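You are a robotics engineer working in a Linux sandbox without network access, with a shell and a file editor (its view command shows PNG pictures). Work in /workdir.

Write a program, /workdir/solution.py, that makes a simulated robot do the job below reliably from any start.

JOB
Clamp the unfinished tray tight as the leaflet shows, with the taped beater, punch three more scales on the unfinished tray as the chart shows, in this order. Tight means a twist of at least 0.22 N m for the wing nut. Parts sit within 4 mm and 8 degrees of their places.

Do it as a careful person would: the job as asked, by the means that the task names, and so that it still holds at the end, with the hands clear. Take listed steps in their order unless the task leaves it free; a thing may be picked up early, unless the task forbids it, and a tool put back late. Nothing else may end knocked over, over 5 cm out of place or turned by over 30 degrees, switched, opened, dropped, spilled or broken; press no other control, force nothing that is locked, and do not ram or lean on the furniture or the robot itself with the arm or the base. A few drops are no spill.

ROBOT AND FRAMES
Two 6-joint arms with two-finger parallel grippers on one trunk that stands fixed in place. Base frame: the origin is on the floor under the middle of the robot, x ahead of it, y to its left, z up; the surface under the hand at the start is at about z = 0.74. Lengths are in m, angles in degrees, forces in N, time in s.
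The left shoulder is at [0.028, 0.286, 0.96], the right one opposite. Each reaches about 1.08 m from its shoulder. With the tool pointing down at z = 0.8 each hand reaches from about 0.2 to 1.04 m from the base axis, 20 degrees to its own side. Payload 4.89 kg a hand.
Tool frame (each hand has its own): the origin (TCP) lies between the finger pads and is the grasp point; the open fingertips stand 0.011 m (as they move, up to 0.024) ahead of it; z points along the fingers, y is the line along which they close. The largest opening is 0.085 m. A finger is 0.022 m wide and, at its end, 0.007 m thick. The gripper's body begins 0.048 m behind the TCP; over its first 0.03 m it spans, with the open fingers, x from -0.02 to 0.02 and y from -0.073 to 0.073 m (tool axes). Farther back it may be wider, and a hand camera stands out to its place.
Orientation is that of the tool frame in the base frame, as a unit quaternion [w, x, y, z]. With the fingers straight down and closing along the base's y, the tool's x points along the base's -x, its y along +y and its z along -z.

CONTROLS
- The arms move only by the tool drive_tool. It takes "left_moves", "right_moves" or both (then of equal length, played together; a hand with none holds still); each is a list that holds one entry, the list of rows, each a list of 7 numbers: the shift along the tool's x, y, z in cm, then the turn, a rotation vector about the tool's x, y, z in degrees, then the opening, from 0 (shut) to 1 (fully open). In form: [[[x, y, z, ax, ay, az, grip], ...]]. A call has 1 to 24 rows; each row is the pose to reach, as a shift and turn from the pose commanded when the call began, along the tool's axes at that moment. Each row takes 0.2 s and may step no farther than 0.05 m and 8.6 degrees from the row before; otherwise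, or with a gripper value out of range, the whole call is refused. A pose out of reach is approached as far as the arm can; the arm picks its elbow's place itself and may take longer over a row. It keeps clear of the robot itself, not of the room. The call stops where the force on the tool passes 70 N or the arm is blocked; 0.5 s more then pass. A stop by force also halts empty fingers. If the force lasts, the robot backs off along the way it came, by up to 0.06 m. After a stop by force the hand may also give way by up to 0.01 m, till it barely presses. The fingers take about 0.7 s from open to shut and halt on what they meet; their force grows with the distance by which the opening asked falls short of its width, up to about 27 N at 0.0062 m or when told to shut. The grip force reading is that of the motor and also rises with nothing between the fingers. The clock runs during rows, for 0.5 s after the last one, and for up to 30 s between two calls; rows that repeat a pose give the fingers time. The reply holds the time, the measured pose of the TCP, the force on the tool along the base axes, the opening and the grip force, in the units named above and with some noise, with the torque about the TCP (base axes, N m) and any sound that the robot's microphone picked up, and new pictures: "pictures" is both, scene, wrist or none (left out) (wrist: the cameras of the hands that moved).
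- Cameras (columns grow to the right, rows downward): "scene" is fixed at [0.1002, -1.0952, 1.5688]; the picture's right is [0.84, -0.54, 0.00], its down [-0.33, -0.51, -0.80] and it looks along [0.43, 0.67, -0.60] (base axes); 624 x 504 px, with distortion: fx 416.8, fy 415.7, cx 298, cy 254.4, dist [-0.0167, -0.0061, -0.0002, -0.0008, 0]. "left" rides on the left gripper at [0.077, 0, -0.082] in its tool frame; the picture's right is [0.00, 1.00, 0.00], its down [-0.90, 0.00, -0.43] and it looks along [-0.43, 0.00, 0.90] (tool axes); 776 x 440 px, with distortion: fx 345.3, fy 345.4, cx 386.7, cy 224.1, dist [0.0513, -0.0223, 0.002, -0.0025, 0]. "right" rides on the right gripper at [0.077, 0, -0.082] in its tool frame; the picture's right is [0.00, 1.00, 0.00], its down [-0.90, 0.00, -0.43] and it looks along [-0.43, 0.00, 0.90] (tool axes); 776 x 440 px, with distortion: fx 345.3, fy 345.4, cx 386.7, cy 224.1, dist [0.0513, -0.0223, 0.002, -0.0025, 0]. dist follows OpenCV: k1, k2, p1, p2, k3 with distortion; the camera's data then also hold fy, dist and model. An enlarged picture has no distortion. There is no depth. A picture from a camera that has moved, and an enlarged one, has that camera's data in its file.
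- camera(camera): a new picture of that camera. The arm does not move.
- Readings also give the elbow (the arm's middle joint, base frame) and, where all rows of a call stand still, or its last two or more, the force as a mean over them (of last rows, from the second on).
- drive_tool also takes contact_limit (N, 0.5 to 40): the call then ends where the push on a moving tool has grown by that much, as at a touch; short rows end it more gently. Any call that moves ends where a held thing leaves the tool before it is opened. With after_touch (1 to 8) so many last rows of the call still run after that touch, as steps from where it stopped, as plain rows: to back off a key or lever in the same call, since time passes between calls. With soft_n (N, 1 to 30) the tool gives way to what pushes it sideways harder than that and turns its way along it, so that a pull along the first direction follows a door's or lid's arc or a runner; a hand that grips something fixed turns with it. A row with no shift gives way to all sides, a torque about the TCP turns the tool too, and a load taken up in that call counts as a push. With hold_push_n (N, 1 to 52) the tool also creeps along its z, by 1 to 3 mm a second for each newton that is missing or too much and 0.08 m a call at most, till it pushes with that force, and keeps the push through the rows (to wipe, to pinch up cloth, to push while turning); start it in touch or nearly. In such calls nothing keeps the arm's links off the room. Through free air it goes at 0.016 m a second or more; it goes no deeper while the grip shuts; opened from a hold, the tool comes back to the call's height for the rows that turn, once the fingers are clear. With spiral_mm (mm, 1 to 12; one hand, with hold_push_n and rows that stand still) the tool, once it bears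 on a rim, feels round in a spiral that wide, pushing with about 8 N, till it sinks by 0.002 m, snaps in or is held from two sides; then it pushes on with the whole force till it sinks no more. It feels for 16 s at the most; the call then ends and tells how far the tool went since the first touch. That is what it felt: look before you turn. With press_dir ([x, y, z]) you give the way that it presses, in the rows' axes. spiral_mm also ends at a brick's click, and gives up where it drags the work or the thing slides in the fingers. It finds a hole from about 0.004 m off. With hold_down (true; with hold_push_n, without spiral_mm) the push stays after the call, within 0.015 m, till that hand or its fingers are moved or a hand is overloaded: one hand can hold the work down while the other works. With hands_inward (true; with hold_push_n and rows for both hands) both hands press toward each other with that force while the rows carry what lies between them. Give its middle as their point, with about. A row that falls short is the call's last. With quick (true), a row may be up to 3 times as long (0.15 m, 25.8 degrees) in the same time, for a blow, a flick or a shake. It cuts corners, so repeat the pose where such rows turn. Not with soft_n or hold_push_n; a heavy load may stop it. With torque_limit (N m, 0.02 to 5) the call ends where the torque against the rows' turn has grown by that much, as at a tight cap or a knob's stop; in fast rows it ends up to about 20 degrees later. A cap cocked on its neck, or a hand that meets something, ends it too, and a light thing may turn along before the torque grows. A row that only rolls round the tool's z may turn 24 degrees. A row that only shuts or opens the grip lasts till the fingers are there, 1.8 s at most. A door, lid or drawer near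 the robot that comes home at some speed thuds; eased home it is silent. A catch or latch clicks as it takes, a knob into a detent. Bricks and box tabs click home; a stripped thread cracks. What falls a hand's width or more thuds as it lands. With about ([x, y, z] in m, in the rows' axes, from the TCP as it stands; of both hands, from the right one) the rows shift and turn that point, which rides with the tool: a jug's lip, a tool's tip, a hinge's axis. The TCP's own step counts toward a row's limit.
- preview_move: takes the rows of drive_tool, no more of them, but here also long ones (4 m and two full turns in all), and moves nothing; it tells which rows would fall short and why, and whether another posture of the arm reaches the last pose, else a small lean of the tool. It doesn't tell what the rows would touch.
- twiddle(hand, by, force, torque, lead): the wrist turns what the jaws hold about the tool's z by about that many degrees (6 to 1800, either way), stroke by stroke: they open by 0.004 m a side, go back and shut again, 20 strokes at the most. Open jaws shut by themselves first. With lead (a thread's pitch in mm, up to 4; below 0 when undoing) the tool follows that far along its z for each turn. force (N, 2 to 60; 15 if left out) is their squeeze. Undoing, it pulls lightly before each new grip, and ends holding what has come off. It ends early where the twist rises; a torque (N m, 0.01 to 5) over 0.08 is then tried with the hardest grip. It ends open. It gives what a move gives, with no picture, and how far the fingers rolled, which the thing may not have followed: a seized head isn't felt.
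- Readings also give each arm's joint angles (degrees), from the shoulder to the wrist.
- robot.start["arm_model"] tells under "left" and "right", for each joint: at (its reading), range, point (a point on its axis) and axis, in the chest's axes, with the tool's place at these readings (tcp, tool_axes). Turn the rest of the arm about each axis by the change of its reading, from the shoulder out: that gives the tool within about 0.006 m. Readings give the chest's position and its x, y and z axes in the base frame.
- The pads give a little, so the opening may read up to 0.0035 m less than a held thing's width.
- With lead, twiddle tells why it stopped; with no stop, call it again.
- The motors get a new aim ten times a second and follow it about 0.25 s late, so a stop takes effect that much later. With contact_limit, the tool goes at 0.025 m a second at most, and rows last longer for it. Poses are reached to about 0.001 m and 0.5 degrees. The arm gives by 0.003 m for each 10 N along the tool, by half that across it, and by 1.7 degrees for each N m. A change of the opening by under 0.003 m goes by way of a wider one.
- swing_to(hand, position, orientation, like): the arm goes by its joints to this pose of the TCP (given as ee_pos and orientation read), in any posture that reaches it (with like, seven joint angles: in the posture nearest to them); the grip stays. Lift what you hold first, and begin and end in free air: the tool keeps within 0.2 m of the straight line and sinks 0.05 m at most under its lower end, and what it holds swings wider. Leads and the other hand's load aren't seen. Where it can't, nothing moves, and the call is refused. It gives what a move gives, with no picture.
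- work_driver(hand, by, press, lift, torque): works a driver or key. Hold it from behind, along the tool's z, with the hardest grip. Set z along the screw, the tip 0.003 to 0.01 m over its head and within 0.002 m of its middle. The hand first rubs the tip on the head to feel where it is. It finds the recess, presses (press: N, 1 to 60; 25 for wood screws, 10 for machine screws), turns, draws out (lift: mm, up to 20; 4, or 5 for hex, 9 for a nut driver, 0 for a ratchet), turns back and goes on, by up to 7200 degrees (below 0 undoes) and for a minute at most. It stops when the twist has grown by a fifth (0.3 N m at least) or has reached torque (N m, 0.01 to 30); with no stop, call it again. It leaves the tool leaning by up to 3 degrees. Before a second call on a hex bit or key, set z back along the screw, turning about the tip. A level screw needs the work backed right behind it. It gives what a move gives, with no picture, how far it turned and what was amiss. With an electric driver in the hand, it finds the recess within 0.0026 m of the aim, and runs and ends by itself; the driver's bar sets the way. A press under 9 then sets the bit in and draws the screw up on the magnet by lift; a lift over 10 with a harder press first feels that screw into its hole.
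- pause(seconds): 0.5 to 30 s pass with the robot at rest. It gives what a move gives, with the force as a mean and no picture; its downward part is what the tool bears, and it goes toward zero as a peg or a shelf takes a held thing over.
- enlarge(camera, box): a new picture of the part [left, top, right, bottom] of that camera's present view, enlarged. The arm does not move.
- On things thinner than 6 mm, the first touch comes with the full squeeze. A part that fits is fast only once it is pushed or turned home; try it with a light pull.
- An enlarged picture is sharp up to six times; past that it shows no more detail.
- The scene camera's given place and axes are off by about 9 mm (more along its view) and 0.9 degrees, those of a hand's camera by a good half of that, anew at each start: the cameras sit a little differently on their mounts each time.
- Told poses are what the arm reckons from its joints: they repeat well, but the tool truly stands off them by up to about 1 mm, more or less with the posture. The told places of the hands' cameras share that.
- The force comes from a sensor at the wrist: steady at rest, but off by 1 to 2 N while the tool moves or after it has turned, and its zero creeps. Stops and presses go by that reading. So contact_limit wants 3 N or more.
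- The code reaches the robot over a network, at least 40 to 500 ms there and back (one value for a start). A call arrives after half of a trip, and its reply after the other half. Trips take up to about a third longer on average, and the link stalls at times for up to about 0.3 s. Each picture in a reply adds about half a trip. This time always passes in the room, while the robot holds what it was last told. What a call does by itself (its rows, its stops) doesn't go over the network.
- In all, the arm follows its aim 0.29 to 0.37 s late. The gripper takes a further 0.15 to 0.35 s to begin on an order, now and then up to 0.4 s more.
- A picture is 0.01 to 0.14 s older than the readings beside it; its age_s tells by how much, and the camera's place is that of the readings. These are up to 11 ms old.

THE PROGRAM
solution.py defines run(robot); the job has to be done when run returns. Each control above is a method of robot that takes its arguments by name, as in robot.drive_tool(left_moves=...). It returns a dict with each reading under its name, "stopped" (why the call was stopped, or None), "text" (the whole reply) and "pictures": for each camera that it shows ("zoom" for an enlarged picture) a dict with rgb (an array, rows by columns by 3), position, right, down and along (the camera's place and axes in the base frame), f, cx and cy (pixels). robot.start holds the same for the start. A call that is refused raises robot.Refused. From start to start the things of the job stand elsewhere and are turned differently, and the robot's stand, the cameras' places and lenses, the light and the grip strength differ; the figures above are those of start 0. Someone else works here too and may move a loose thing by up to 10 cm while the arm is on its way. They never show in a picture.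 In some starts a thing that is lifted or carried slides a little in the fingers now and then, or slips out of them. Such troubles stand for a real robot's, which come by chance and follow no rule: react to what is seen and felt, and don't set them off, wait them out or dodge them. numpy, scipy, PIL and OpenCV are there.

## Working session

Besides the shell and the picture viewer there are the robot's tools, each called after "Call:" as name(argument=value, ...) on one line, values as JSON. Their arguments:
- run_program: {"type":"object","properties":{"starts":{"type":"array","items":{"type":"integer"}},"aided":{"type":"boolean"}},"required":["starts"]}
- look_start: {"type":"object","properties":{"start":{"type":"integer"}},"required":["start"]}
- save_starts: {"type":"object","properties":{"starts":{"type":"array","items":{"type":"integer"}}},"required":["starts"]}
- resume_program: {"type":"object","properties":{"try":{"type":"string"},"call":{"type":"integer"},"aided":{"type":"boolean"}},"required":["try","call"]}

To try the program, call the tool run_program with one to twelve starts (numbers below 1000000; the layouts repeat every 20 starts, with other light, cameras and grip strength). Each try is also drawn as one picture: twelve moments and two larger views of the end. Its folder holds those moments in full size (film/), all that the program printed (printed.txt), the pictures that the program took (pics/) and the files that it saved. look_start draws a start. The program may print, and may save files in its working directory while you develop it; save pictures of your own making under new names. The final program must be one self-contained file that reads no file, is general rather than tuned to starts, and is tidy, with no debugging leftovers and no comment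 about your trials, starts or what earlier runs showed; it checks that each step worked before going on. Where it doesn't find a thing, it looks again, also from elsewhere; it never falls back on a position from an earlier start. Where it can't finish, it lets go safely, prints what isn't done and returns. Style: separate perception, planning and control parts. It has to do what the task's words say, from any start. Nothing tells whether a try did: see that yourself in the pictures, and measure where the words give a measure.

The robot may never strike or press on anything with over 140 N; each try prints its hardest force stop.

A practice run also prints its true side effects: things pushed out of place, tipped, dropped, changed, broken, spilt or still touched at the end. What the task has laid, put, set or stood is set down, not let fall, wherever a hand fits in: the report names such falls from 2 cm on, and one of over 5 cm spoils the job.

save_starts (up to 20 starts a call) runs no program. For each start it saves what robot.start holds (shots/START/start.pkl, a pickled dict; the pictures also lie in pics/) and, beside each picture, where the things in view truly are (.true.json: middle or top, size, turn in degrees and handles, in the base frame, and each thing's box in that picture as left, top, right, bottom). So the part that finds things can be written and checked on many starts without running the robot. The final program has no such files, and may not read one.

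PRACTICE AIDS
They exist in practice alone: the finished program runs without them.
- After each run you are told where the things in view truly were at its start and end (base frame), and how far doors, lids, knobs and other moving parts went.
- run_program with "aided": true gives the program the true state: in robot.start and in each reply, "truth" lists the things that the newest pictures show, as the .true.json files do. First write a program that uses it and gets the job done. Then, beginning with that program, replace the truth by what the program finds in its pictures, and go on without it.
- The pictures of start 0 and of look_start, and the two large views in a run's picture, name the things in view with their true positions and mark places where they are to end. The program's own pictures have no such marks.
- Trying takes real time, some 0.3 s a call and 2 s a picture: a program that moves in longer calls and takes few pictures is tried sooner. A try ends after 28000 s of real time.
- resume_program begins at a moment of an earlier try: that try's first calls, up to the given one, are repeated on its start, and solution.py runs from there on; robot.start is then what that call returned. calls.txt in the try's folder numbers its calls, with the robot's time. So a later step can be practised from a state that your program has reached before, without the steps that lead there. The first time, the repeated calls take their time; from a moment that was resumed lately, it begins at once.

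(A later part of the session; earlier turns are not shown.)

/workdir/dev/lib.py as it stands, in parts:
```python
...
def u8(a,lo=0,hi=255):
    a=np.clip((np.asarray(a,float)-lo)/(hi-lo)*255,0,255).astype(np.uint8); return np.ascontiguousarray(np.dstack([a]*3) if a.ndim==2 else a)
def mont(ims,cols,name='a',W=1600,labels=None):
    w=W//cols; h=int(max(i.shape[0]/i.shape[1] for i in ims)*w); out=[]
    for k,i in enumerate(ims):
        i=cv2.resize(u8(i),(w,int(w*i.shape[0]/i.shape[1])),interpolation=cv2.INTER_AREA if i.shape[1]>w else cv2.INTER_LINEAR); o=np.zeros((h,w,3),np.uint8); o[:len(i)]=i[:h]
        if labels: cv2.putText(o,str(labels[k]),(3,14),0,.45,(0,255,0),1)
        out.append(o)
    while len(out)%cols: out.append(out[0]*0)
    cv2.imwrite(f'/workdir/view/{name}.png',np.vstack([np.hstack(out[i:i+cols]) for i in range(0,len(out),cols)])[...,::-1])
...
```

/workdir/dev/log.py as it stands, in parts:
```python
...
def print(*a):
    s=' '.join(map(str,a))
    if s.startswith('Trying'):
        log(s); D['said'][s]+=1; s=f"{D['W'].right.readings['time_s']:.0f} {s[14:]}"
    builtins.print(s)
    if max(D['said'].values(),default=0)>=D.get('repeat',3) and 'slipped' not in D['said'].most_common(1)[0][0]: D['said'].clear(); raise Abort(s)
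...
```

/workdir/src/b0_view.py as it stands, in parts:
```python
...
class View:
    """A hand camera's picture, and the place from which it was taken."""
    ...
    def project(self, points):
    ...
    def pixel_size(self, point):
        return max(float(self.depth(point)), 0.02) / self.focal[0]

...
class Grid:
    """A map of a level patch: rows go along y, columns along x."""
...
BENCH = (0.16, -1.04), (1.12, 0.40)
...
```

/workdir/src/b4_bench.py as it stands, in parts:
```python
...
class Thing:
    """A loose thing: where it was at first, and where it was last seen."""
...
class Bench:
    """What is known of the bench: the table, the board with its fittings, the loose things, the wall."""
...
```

```bash
cd /workdir/dev; export OMP_NUM_THREADS=1; cat x3.py; cat > t21.py <<'E'
from lib import *
cases=[]
for s in [54,55,56,57,58,59,61,62,63,64,65]:
    st=pickle.load(open(f'/workdir/runs/046_start{s}/states.pkl','rb')); d=pickle.load(open(f'/workdir/runs/046_start{s}/views.pkl','rb'))
    for k in range(5):
        e=st.get(f'drop{k}')
        if not e or 'near' not in e: print(s,k,'missing', e and e.keys()); continue
        cases.append(dict(run=46,s=s,k=k,state=e,far=[d[n] for n in e['far']],near=[d[n] for n in e['near']]))
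        t=e['truth']; print(len(cases)-1,s,k,t and (t['name'],np.round(np.array(t['centre'])-np.r_[e['bench']['board'][:2,3],0],3),t['tilt'],t['yaw']),len(e['far']),len(e['near']))
print(cases[0]['state']['truth'])
pickle.dump(cases,open('drops46.pkl','wb'))
E
python t21.py
```

```text
def drop_on_way(w,hand,goal,rng,lo=.25):
    way=w.route(hand,goal); poses=[]
    for a,b in zip((hand.pose,*way),way): poses+=hand.arm.glide(a,b,.03,place_of(hand.hold))
    d=np.r_[0,np.cumsum([level_gap(place_of(a),place_of(b)) for a,b in zip(poses,poses[1:])])]
    k=min(np.searchsorted(d,d[-1]*rng.uniform(lo,1)),len(poses)-1); th=hand.load
    hand.follow(poses[:max(k-2,1)]); here=inverse(hand.pose); rest=(poses[max(k-2,1):]+[poses[-1]]*6)[:6]; rest=[raised(p,poses[k][2,3]-p[2,3]) for p in rest]
    th.pose=rest[3]@hand.hold; hand.forget_load(lost=True); hand.opening=min(.085,hand.width+.02); hand.drive([here@p for p in rest]); hand.move(raised(hand.pose,.05))
def experiment(robot):
    rng=np.random.default_rng(int(round(robot.start['left_ee_pos'][2]*1e4))+int(round(robot.start['right_ee_pos'][2]*1e4)))
    w=Worker(robot); w.persist(look_over,w,tries=3); A=actions(w); c=A[0].__self__; P=A[8].__self__; A[0](); A[1](); b=w.bench; R=w.right
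    for i,th in enumerate(b.all('strap')+b.all('nut')+[P.punch]):
        try:
            if th.kind=='punch':
                P.punch.pose=P.punch.pose@turn(Z,-45); w.take(w.left,th,PUNCH_GRASP); w.left.move(raised(w.left.pose,.06),step=.015)
                drop_on_way(w,w.left,raised(P.tray.pose@slot_pose(2,-8),.04)@inverse(w.left.hold),rng,0)
            else:
                g,goal=plan_transfer(w.scene(R),R.arm,th,c.seats(th.kind,b.studs[i%2])); w.take(R,th,g)
                drop_on_way(w,R,raised(goal,entry_height(b,th,goal)+.012)@inverse(R.hold),rng,.45)
        except (Trouble,TypeError) as e: log('x',e); w.free_hands()
        p=np.r_[th.middle()[:2],TABLE]; n0=D['n']; w.look_round(R,p,.40,.25,(80,0,-80)); far=[n for n in D['views'] if n>n0]
        T=[t for n in far for t in D['views'][n]['truth'] if th.kind in t['name'] and all(np.linalg.norm(t['centre']-o.middle())>.012 for o in b.all(th.kind) if o is not th)]
        near=[]; t=None
        if T:
            t=min(T,key=lambda t:level_gap(t['centre'],p)); n0=D['n']; size=max(BULKS[th.kind])
            w.look_round(R,np.array(t['centre']),.24+size,size+.025,(-60,30)); near=[n for n in D['views'] if n>n0]
        checkpoint(f'drop{i}'); D['states'][f'drop{i}'].update(far=far,near=near,truth=t,index=b.things.index(th))
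        if t: th.pose=shift(t['centre'])@turn(Y,90*(th.kind=='punch'))@shift(-BULKS[th.kind][2]/2*Z)
        builtins.print(th.kind[0],t and ((t['centre']-place_of(b.board))*1000).round().astype(int),t and t['tilt'],end='; ')
0 54 0 ('clamp strap', array([-0.154,  0.058,  0.746]), 0, -157.0) 3 2
1 54 1 ('clamp strap', array([-0.069, -0.203,  0.776]), 0, 100.0) 3 2
2 54 2 ('wing nut', array([-0.011,  0.087,  0.808]), 0, 99.0) 3 2
3 54 3 ('wing nut', array([ 0.121, -0.172,  0.753]), 0, 90.0) 3 2
4 54 4 ('orange punch', array([0.011, 0.061, 0.802]), 90, 88.0) 3 2
5 55 0 ('clamp strap', array([0.024, 0.121, 0.006]), 0, 161.0) 3 0
6 55 1 ('clamp strap', array([-0.172, -0.371,  0.746]), 0, -91.0) 3 2
7 55 2 ('wing nut', array([-0.093, -0.034,  0.809]), 4, 109.0) 3 2
8 55 3 ('wing nut', array([-0.399, -0.624,  0.008]), 103, -140.0) 3 0
9 55 4 ('orange punch', array([0.184, 0.159, 0.796]), 2, 0.0) 3 2
10 56 0 ('clamp strap', array([-0.008,  0.082,  0.803]), 4, -110.0) 3 2
11 56 1 ('clamp strap', array([ 0.212, -0.146,  0.746]), 0, -99.0) 3 2
12 56 2 ('wing nut', array([0.076, 0.028, 0.803]), 103, 106.0) 3 2
13 56 3 ('wing nut', array([-0.012, -0.109,  0.81 ]), 11, -85.0) 3 2
14 56 4 ('orange punch', array([-0.07 , -0.011,  0.802]), 89, -108.0) 3 2
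15 57 0 ('clamp strap', array([-0.002,  0.067,  0.801]), 0, -45.0) 3 2
16 57 1 ('clamp strap', array([ 0.004, -0.255,  0.746]), 0, 107.0) 3 2
17 57 2 ('wing nut', array([-0.011,  0.041,  0.808]), 0, 123.0) 3 2
18 57 3 ('wing nut', array([-0.064, -0.032,  0.808]), 0, 73.0) 3 2
19 57 4 ('orange punch', array([-0.029,  0.024,  0.802]), 90, 76.0) 3 2
20 58 0 ('clamp strap', array([-0.057, -0.023,  0.801]), 0, -150.0) 3 2
21 58 1 ('clamp strap', array([-0.09 , -0.003,  0.808]), 28, -117.0) 3 2
22 58 2 ('wing nut', array([0.026, 0.091, 0.803]), 113, -14.0) 3 2
23 58 3 ('wing nut', array([ 0.052, -0.148,  0.778]), 103, -119.0) 3 2
24 58 4 ('orange punch', array([-0.049, -0.012,  0.817]), 81, -85.0) 3 2
25 59 0 ('clamp strap', array([ 0.08 , -0.018,  0.801]), 1, 86.0) 3 2
26 59 1 ('clamp strap', array([-0.054, -0.175,  0.776]), 180, -117.0) 3 2
27 59 2 ('wing nut', array([-0.056, -0.011,  0.808]), 0, 125.0) 3 2
28 59 3 ('wing nut', array([-0.099,  0.055,  0.811]), 11, -28.0) 3 2
29 59 4 ('orange punch', array([-0.044, -0.002,  0.814]), 72, -45.0) 3 2
30 61 0 ('clamp strap', array([0.133, 0.099, 0.746]), 180, 70.0) 3 2
31 61 1 ('clamp strap', array([-0.172, -0.615,  0.746]), 0, -93.0) 3 2
32 61 2 ('wing nut', array([-0.016, -0.073,  0.803]), 103, 179.0) 3 2
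33 61 3 ('wing nut', array([-0.056,  0.046,  0.808]), 0, 62.0) 3 2
34 61 4 ('orange punch', array([0.113, 0.174, 0.775]), 51, -124.0) 3 2
35 62 0 ('clamp strap', array([-0.009, -0.02 ,  0.801]), 0, -101.0) 3 2
36 62 1 ('clamp strap', array([-0.136, -0.177,  0.762]), 30, -180.0) 3 2
37 62 2 ('wing nut', array([ 0.109, -0.024,  0.811]), 11, 178.0) 3 2
38 62 3 ('wing nut', array([-0.001, -0.204,  0.839]), 0, -64.0) 3 2
39 62 4 ('orange punch', array([-0.029, -0.065,  0.802]), 89, -164.0) 3 2
40 63 0 ('clamp strap', array([-0.001,  0.087,  0.803]), 3, -68.0) 3 2
41 63 1 ('clamp strap', array([-0.031, -0.255,  0.746]), 0, 30.0) 3 2
42 63 2 ('wing nut', array([-0.035,  0.065,  0.803]), 103, 159.0) 3 2
43 63 3 ('wing nut', array([ 0.069, -0.168,  0.783]), 0, 90.0) 3 2
44 63 4 ('orange punch', array([-0.05 ,  0.002,  0.802]), 90, 175.0) 3 2
45 64 0 ('clamp strap', array([ 0.081, -0.068,  0.803]), 10, -126.0) 3 2
46 64 1 ('clamp strap', array([-0.041, -0.392,  0.752]), 90, 146.0) 3 2
47 64 2 ('wing nut', array([-0.098,  0.229,  0.753]), 0, 162.0) 3 2
48 64 3 ('wing nut', array([ 0.005, -0.316,  0.753]), 180, -87.0) 3 2
49 64 4 ('orange punch', array([0.119, 0.156, 0.783]), 99, 164.0) 3 2
50 65 0 ('clamp strap', array([0.079, 0.028, 0.803]), 6, -119.0) 3 2
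51 65 1 ('clamp strap', array([-0.188, -0.174,  0.746]), 0, -79.0) 3 2
52 65 2 ('wing nut', array([-0.032, -0.065,  0.803]), 103, -8.0) 3 2
53 65 3 ('wing nut', array([-0.066, -0.034,  0.808]), 0, 110.0) 3 2
54 65 4 ('orange punch', array([0.046, 0.054, 0.802]), 90, -150.0) 3 2
{'name': 'clamp strap', 'centre': [0.301, -0.122, 0.746], 'size': [0.066, 0.024, 0.012], 'yaw': -157.0, 'tilt': 0, 'foot_top_z': [0.74, 0.752]}
```

```bash
cd /workdir/dev; export OMP_NUM_THREADS=1; cat >> lib.py <<'E'

def mkview(e):
    p=dict(e['pic']); p['rgb']=cv2.imdecode(p['rgb'],1); v=View(p,*e['args']); v.truth=e['truth']; v.side=e['side']; return v
def mkbench(d):
    d=dict(d); b=Bench(d['board'],Grid(*BENCH,.005),d.pop('inland')); T=d.pop('things'); b.__dict__.update(d)
    for t in T: b.things.append(Thing(t['kind'],t['pose'])); b.things[-1].home=t['home']
    return b
_DR={}
def drop(i,f='drops46.pkl'):
    if f not in _DR: _DR[f]=pickle.load(open('/workdir/dev/'+f,'rb'))
    c=_DR[f][i]; b=mkbench(c['state']['bench']); th=b.things[c['state']['index']]; th.lost=True
    return b,th,[mkview(e) for e in c['far']],[mkview(e) for e in c['near']],c['state']['truth']
def crop(v,p,r,im=None):
    h=int(2*r/v.pixel_size(p)); return cv2.getRectSubPix(u8(v.rgb) if im is None else im,(h,h),tuple(map(float,v.project(p))))
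E
cat > t22.py <<'E'
from lib import *
ims=[];L=[]
for i in [10,15,20,21,25,35,40,45,50,30,36,26,1]:
    b,th,far,near,t=drop(i); c=np.array(t['centre'])
    for v in near+far[:1]+far[2:]: ims.append(crop(v,c,.05)); L.append(i)
mont(ims,8,labels=L)
E
python t22.py
```

```text
(no output)
```

View /workdir/view/a.png

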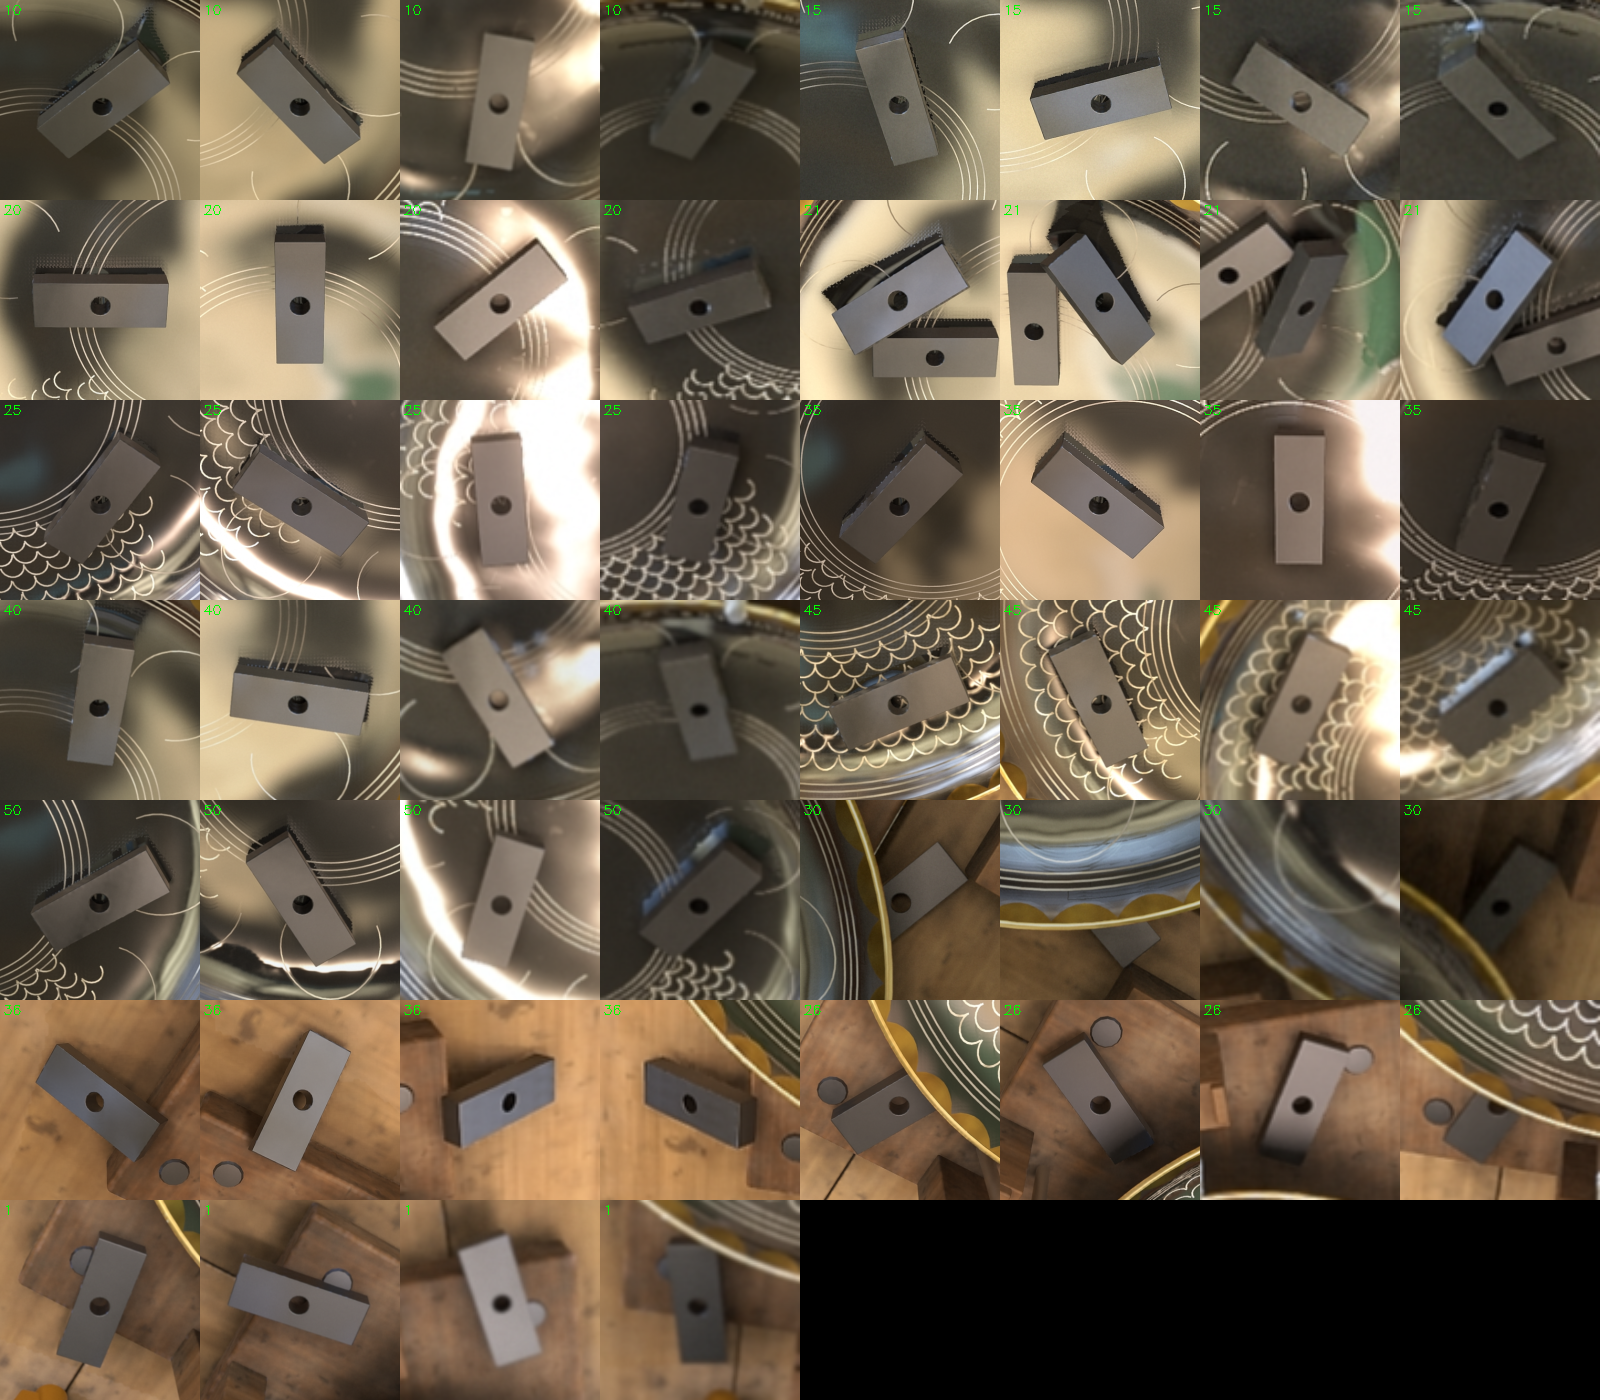

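```bash
cd /workdir/dev; export OMP_NUM_THREADS=1; cat > t22.py <<'E'
from lib import *
ims=[];L=[]
for i in [2,7,12,13,22,28,32,37,42,23,38,48,4,14,19,39,44,54,34,49]:
    b,th,far,near,t=drop(i); c=np.array(t['centre'])
    for v in near+far[1:2]: ims.append(crop(v,c,.04 if th.kind=='nut' else .06)); L.append(i)
mont(ims,9,labels=L)
E
python t22.py
```

```text
(no output)
```

View /workdir/view/a.png

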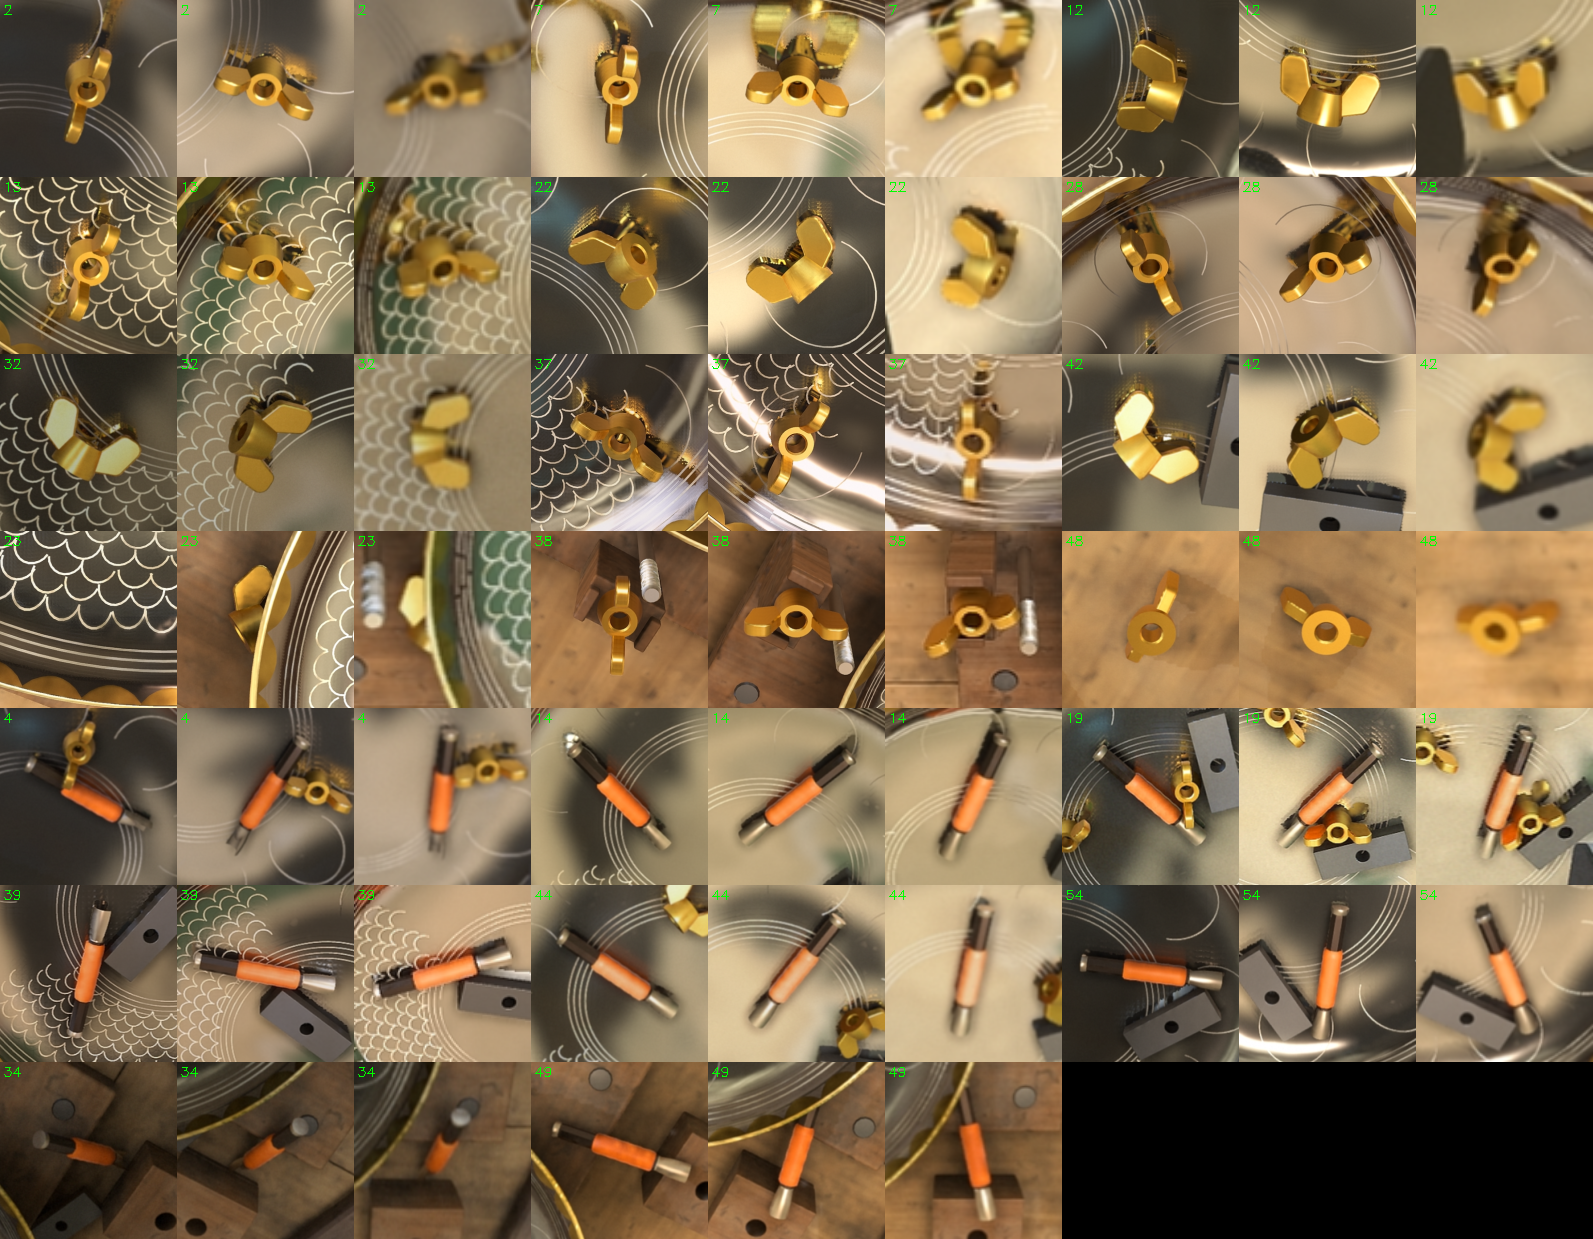

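```bash
cd /workdir; cat dev/slips.py; for r in 040 041 042 043 044 045; do echo == $r; python dev/slips.py $r 2>&1 | cut -c1-170 | head -30; done; cat src/a1_sizes.py | head -40
```

```text
import sys,glob,re
for f in sorted(glob.glob(f'/workdir/runs/{sys.argv[1]}_start*/log.txt')):
    L=open(f).read().split('\n'); last={}; 
    for i,l in enumerate(L):
        m=re.match(r'\s*([\d.]+) take \d+ (\w+) .* w ([\d.]+) cost (\d+)',l)
        if m: last[m[2]]=(float(m[1]),m[3],m[4])
        m=re.match(r'\s*([\d.]+) Trying again: the (\w+) (slipped|has slid|has turned|is not held)',l)
        if m:
            nx=next((x for x in L[i:] if re.search(rf'search \d+ {m[2]}',x)),''); nx=re.search(r'\(.*?\)',nx)
            pv=[x for x in L[max(0,i-6):i] if 'checkpoint' not in x and 'slipped' not in x][-2:]
            print(f.split('/')[-2][-7:],m[1],m[2],m[3],f'+{float(m[1])-last[m[2]][0]:.0f}s',last[m[2]][1:],nx and nx[0],'|',' ;'.join(re.sub(r'\s+',' ',x)[:75].replace('stopped in ','').replace('the held thing left the tool','LEFT') for x in pv))
== 040
== 041
start28 119.0 pad slipped +4s ('0.052', '0') (695.2,-158.5,740.0 y0.3 t0.0) |  114.9 take 38 pad (695.1,-221.2,763.8 y-179.4 t179.5) w 0.052 cost 0  ; 114.9 call 39 [] ro
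== 042
start25 121.1 pad slipped +4s ('0.052', '0') (726.5,-189.9,740.0 y1.7 t0.0) |  116.7 take 38 pad (718.9,-247.7,763.7 y178.6 t179.8) w 0.052 cost 0  ; 116.7 call 39 [] row
== 043
start10 187.6 beater slipped +5s ('0.0488', '5') (489.1,-104.9,847.6 y-108.4 t48.6) |  182.2 take 70 beater (531.9,46.6,769.6 y175.3 t166.6) w 0.0488 cost 5  ; 182.2 call
start19 284.0 strap slipped +2s ('0.024', '2') (300.6,-283.8,740.0 y-44.6 t0.0) |  280.7 touch False left [0.4 0.4 0.1] F [ 0.3 -0.1 0.1] ; 282.1 take 109 strap (301.5,-2
_start3 142.8 nut slipped +6s ('0.0451', '0') (548.5,-146.6,792.3 y58.1 t131.5) |  137.3 take 51 nut (397.0,-91.7,767.7 y175.5 t179.7) w 0.0451 cost 0  ; 137.3 call 52 []
_start7 343.1 punch has slid +93s ('0.0124', '0') (805.5,71.6,746.6 y131.5 t90.0) |  340.0 call 162 ['contact_limit'] row 8 (left hand): the force o ; 343.1 punch 164 0.0
_start8 443.3 beater slipped +184s ('0.0469', '0') None |  439.1 call 193 [] row 9 (right hand): the held thing left the t ; 441.6 call 194 ['seconds'] ['heard: thud, thu
_start8 541.2 punch slipped +6s ('0.0129', '15') (756.3,-8.0,746.6 y-53.5 t90.0) |  535.5 take 227 punch (690.5,65.6,768.2 y-179.8 t178.5) w 0.0129 cost 15  ; 535.5 call 
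== 044
_start1 131.3 pad slipped +4s ('0.0527', '0') (686.9,-359.8,740.0 y0.0 t0.0) |  127.2 take 43 pad (684.0,-418.8,763.8 y177.1 t179.8) w 0.0527 cost 0  ; 127.2 call 44 [] r
_start1 267.5 strap slipped +3s ('0.0013', '15') (321.0,-189.4,740.0 y107.7 t0.0) |  264.6 take 107 strap (321.1,-187.4,775.7 y179.9 t179.8) w 0.0013 cost 15  ; 264.6 cal
start13 865.3 punch has slid +24s ('0.0122', '0') (708.6,13.2,746.6 y44.6 t90.0) |  862.3 call 360 ['contact_limit'] row 7 (left hand): the force o ; 865.3 punch 362 0.08
start13 1073.4 punch has slid +43s ('0.0122', '0') (708.6,13.2,746.6 y44.6 t90.0) | 1070.3 call 452 ['contact_limit'] row 8 (left hand): the force o ;1073.4 punch 454 0.1
start14 851.4 punch has slid +116s ('0.0122', '0') None |  848.6 call 382 ['contact_limit'] row 7 (left hand): the force o ; 851.4 punch 384 0.13 off [-3.1 0.5 0.2] moved
start15 852.6 punch has slid +69s ('0.0124', '0') (673.3,157.8,750.7 y130.8 t92.5) |  849.2 call 347 ['contact_limit'] row 8 (left hand): the force o ; 852.6 punch 349 0.
_start2 1003.8 punch has slid +48s ('0.0124', '0') (779.2,-301.4,746.6 y165.7 t90.0) | 1000.7 call 408 ['contact_limit'] row 6 (left hand): the force o ;1003.8 punch 410 
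_start4 158.8 strap slipped +4s ('0.0659', '5') (305.9,-166.9,740.0 y34.8 t0.0) |  154.4 take 56 strap (305.5,-179.9,759.9 y-166.4 t179.9) w 0.0659 cost 5  ; 154.4 call 5
_start4 199.8 strap slipped +4s ('0.024', '2') (307.9,-172.9,740.0 y45.9 t0.0) |  195.8 take 75 strap (306.0,-166.2,766.3 y-145.2 t179.7) w 0.024 cost 2  ; 195.8 call 76 
_start5 392.5 strap slipped +4s ('0.024', '2') (346.2,-345.6,740.0 y93.2 t0.0) |  388.8 take 168 strap (349.6,-345.7,766.8 y92.4 t179.8) w 0.024 cost 2  ; 388.8 call 169 
_start9 1104.7 punch has slid +206s ('0.0125', '0') (696.3,163.7,769.3 y-140.9 t90.1) | 1101.2 call 447 ['contact_limit'] row 8 (left hand): the force o ;1104.7 punch 449
== 045
start40 266.4 strap slipped +4s ('0.0239', '0') (746.4,-154.2,740.0 y67.2 t0.0) |  261.9 take 97 strap (699.1,-110.0,766.3 y-134.8 t179.8) w 0.0239 cost 0  ; 261.9 call 9
start44 114.8 pad slipped +4s ('0.0528', '0') (692.5,-283.4,740.0 y0.7 t0.0) |  110.7 take 38 pad (688.7,-349.8,763.6 y179.0 t180.0) w 0.0528 cost 0  ; 110.7 call 39 [] r
start44 810.8 punch slipped +11s ('0.0125', '0') (428.6,-232.0,860.4 y-116.0 t0.5) |  804.5 spin 336 0 ; 804.5 call 337 [] row 16 (left hand): the held thing left the t
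start46 166.8 strap slipped +6s ('0.0241', '5') (249.4,-228.2,740.0 y-92.9 t0.0) |  160.5 take 67 strap (243.7,-167.3,768.0 y-132.0 t170.0) w 0.0241 cost 5  ; 162.2 call 
start46 743.5 beater slipped +4s ('0.0468', '0') (393.3,229.7,741.0 y-0.9 t6.2) |  739.6 take 312 beater (371.7,228.2,764.1 y179.2 t179.7) w 0.0468 cost 0  ; 739.6 call 3
start46 1056.9 beater slipped +4s ('0.0468', '0') (432.8,-538.3,740.5 y-32.4 t4.8) | 1052.8 take 488 beater (415.5,-515.6,764.3 y135.2 t179.9) w 0.0468 cost 0  ;1052.8 ca
start46 1148.6 punch has slid +10s ('0.0122', '0') (325.1,-460.7,746.6 y78.4 t90.0) | 1142.4 spin 530 0 ;1148.6 load 533 punch slid [-0.1 -0. -0.1] 0.0 err[-3. -3.4 -1. ]
start46 1253.8 punch slipped +2s ('0.0122', '0') (322.2,-462.9,746.6 y85.1 t90.0) | 1250.7 touch False left [ 0.3 -0.3 0.5] F [0.1 0.1 0. ] ;1252.0 take 576 punch (338.0,
start46 1319.8 punch slipped +2s ('0.0122', '0') (313.4,-461.2,739.2 y98.1 t79.5) | 1316.7 touch False left [0.2 0.2 0.6] F [ 0.2 -0.3 0.2] ;1318.0 take 604 punch (327.9,
start46 1383.2 punch is not held +4s ('0.013', '15') (436.4,-484.2,751.4 y-166.4 t93.7) | 1383.2 load 632 punch slid [0. 0. 0.] 0.0 err[5. 2.5 1.9] yaw-50.9 tilt 79. ;138
start46 1446.7 punch slipped +6s ('0.0122', '0') (404.4,-527.6,751.8 y-159.9 t93.7) | 1440.5 take 656 punch (518.0,-464.3,762.7 y-166.7 t119.7) w 0.0122 cost 0  ;1442.2 c
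start47 879.5 punch slipped +10s ('0.0124', '0') (419.5,-138.6,801.6 y60.2 t90.0) |  874.3 load 356 punch slid [0. 0. 0.] 0.0 err[ 1. -0.2 -1.1] yaw-0.0 tilt 0 ; 874.3 sp
start47 1244.3 beater slipped +4s ('0.0468', '0') (463.1,-535.5,741.1 y-38.5 t6.3) | 1240.2 take 527 beater (445.4,-515.1,764.0 y135.1 t179.8) w 0.0468 cost 0  ;1240.2 ca
start47 1397.2 beater slipped +4s ('0.048', '0') (485.8,-535.1,741.2 y-28.4 t6.3) | 1392.8 take 585 beater (447.5,-520.8,765.4 y142.0 t173.8) w 0.048 cost 0  ;1392.8 call
start49 287.5 strap slipped +4s ('0.024', '0') (554.1,49.1,826.0 y87.4 t0.0) |  283.7 take 121 strap (555.3,44.1,853.3 y-90.4 t179.6) w 0.024 cost 0  ; 283.7 call 122 [] 
start49 483.0 nut slipped +6s ('0.0452', '0') (585.6,46.3,743.2 y-163.5 t49.1) |  477.5 take 211 nut (788.0,-229.9,768.0 y-180.0 t179.7) w 0.0452 cost 0  ; 477.5 call 212
start50 385.1 strap slipped +4s ('0.0239', '0') (454.7,-50.2,826.0 y87.5 t0.8) |  381.2 take 178 strap (455.2,-58.0,853.4 y-90.4 t179.8) w 0.0239 cost 0  ; 381.2 call 179
start50 634.0 nut slipped +5s ('0.0452', '0') (801.6,-210.1,749.4 y69.6 t77.0) |  629.1 take 290 nut (700.2,-171.2,767.8 y-179.7 t179.6) w 0.0452 cost 0  ; 629.1 call 291
start52 801.7 punch is not held +2s ('0.0125', '0') None |  799.5 take 339 punch (732.7,86.8,814.9 y135.3 t124.9) w 0.0125 cost 0  ; 801.7 load 341 punch slid [0. 0. 0.] 
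start53 906.5 beater slipped +7s ('0.0468', '0') (450.9,-551.6,740.8 y-28.5 t6.3) |  899.9 take 392 beater (444.9,-574.7,764.4 y135.6 t179.8) w 0.0468 cost 0  ; 902.1 cal
start53 1006.2 punch slipped +10s ('0.0124', '0') (498.7,-102.0,801.6 y-168.9 t90.0) | 1000.3 spin 437 0 ;1000.3 call 438 [] row 17 (left hand): the held thing left the t
start53 1167.7 punch is not held +8s ('0.0124', '0') (744.1,-169.6,746.6 y-145.0 t90.0) | 1167.7 load 509 punch slid [0. 0. 0.] 0.0 err[ 0.2 -0.6 3.5] yaw-0.7 tilt 0 ;116
start53 1286.7 punch is not held +10s ('0.0124', '0') (733.3,-171.4,746.6 y-139.0 t90.0) | 1286.7 load 560 punch slid [0. 0. 0.] 0.0 no truth ;1286.7 put 560 (639.1,29.3,
start53 1374.6 punch is not held +10s ('0.0124', '0') None | 1374.6 load 597 punch slid [0. 0. 0.] 0.0 no truth ;1374.6 put 597 (639.1,29.3,748.0 y-90.3 t0.0) !the punch 
def box(x, y, z):
    """The corners of a box that spans the given ranges."""
    return np.array(list(itertools.product(x, y, z)), float)


def arc(radius, z, angles=np.linspace(-60, 60, 9)):
    return radius * heading(angles) + z * Z


def ring(radius, z, count=24):
    return arc(radius, z, np.arange(count) * 360.0 / count)


# ---- The hand -------------------------------------------------------------------------

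FULL_OPENING = 0.085
CAMERA = shift(0.077, 0, -0.082) @ turn(Z, 90) @ turn(X, -25.52)


def tip_reach(opening):
    """How far the fingertips stand ahead of the TCP."""
    return np.sqrt(0.057 ** 2 - (opening / 2 - 0.006) ** 2) - 0.0327


def finger_solids(opening):
    """The corners of the pads, backings, knuckles and links in the tool's frame."""
    half, tip = opening / 2, tip_reach(opening)
    one = [box((-0.011, 0.011), (half, half + 0.008), (tip - 0.038, tip)),
           box((-0.008, 0.008), (half + 0.008, half + 0.016), (tip - 0.040, tip - 0.007)),
           box((-0.015, 0.015), (half + 0.006, half + 0.028), (tip - 0.052, tip - 0.035)),
           np.vstack([box((-0.020, 0.020), (half + 0.002, half + 0.031), (tip - 0.051,)),
                      box((-0.020, 0.020), (0.007, 0.063 + 0.22 * half), (-0.090, -0.075))])]
    return one + [corners * [1, -1, 1] for corners in one]


# ---- The things: each has its own frame, with the origin in the middle of its foot -----

TABLE = 0.740
BOARD_HALF, BOARD_TOP = (0.109, 0.217), 0.030
STUD_Y, STUD_TOP, HEEL_Y, HEEL_TOP = 0.179, 0.1207, 0.205, 0.087
```

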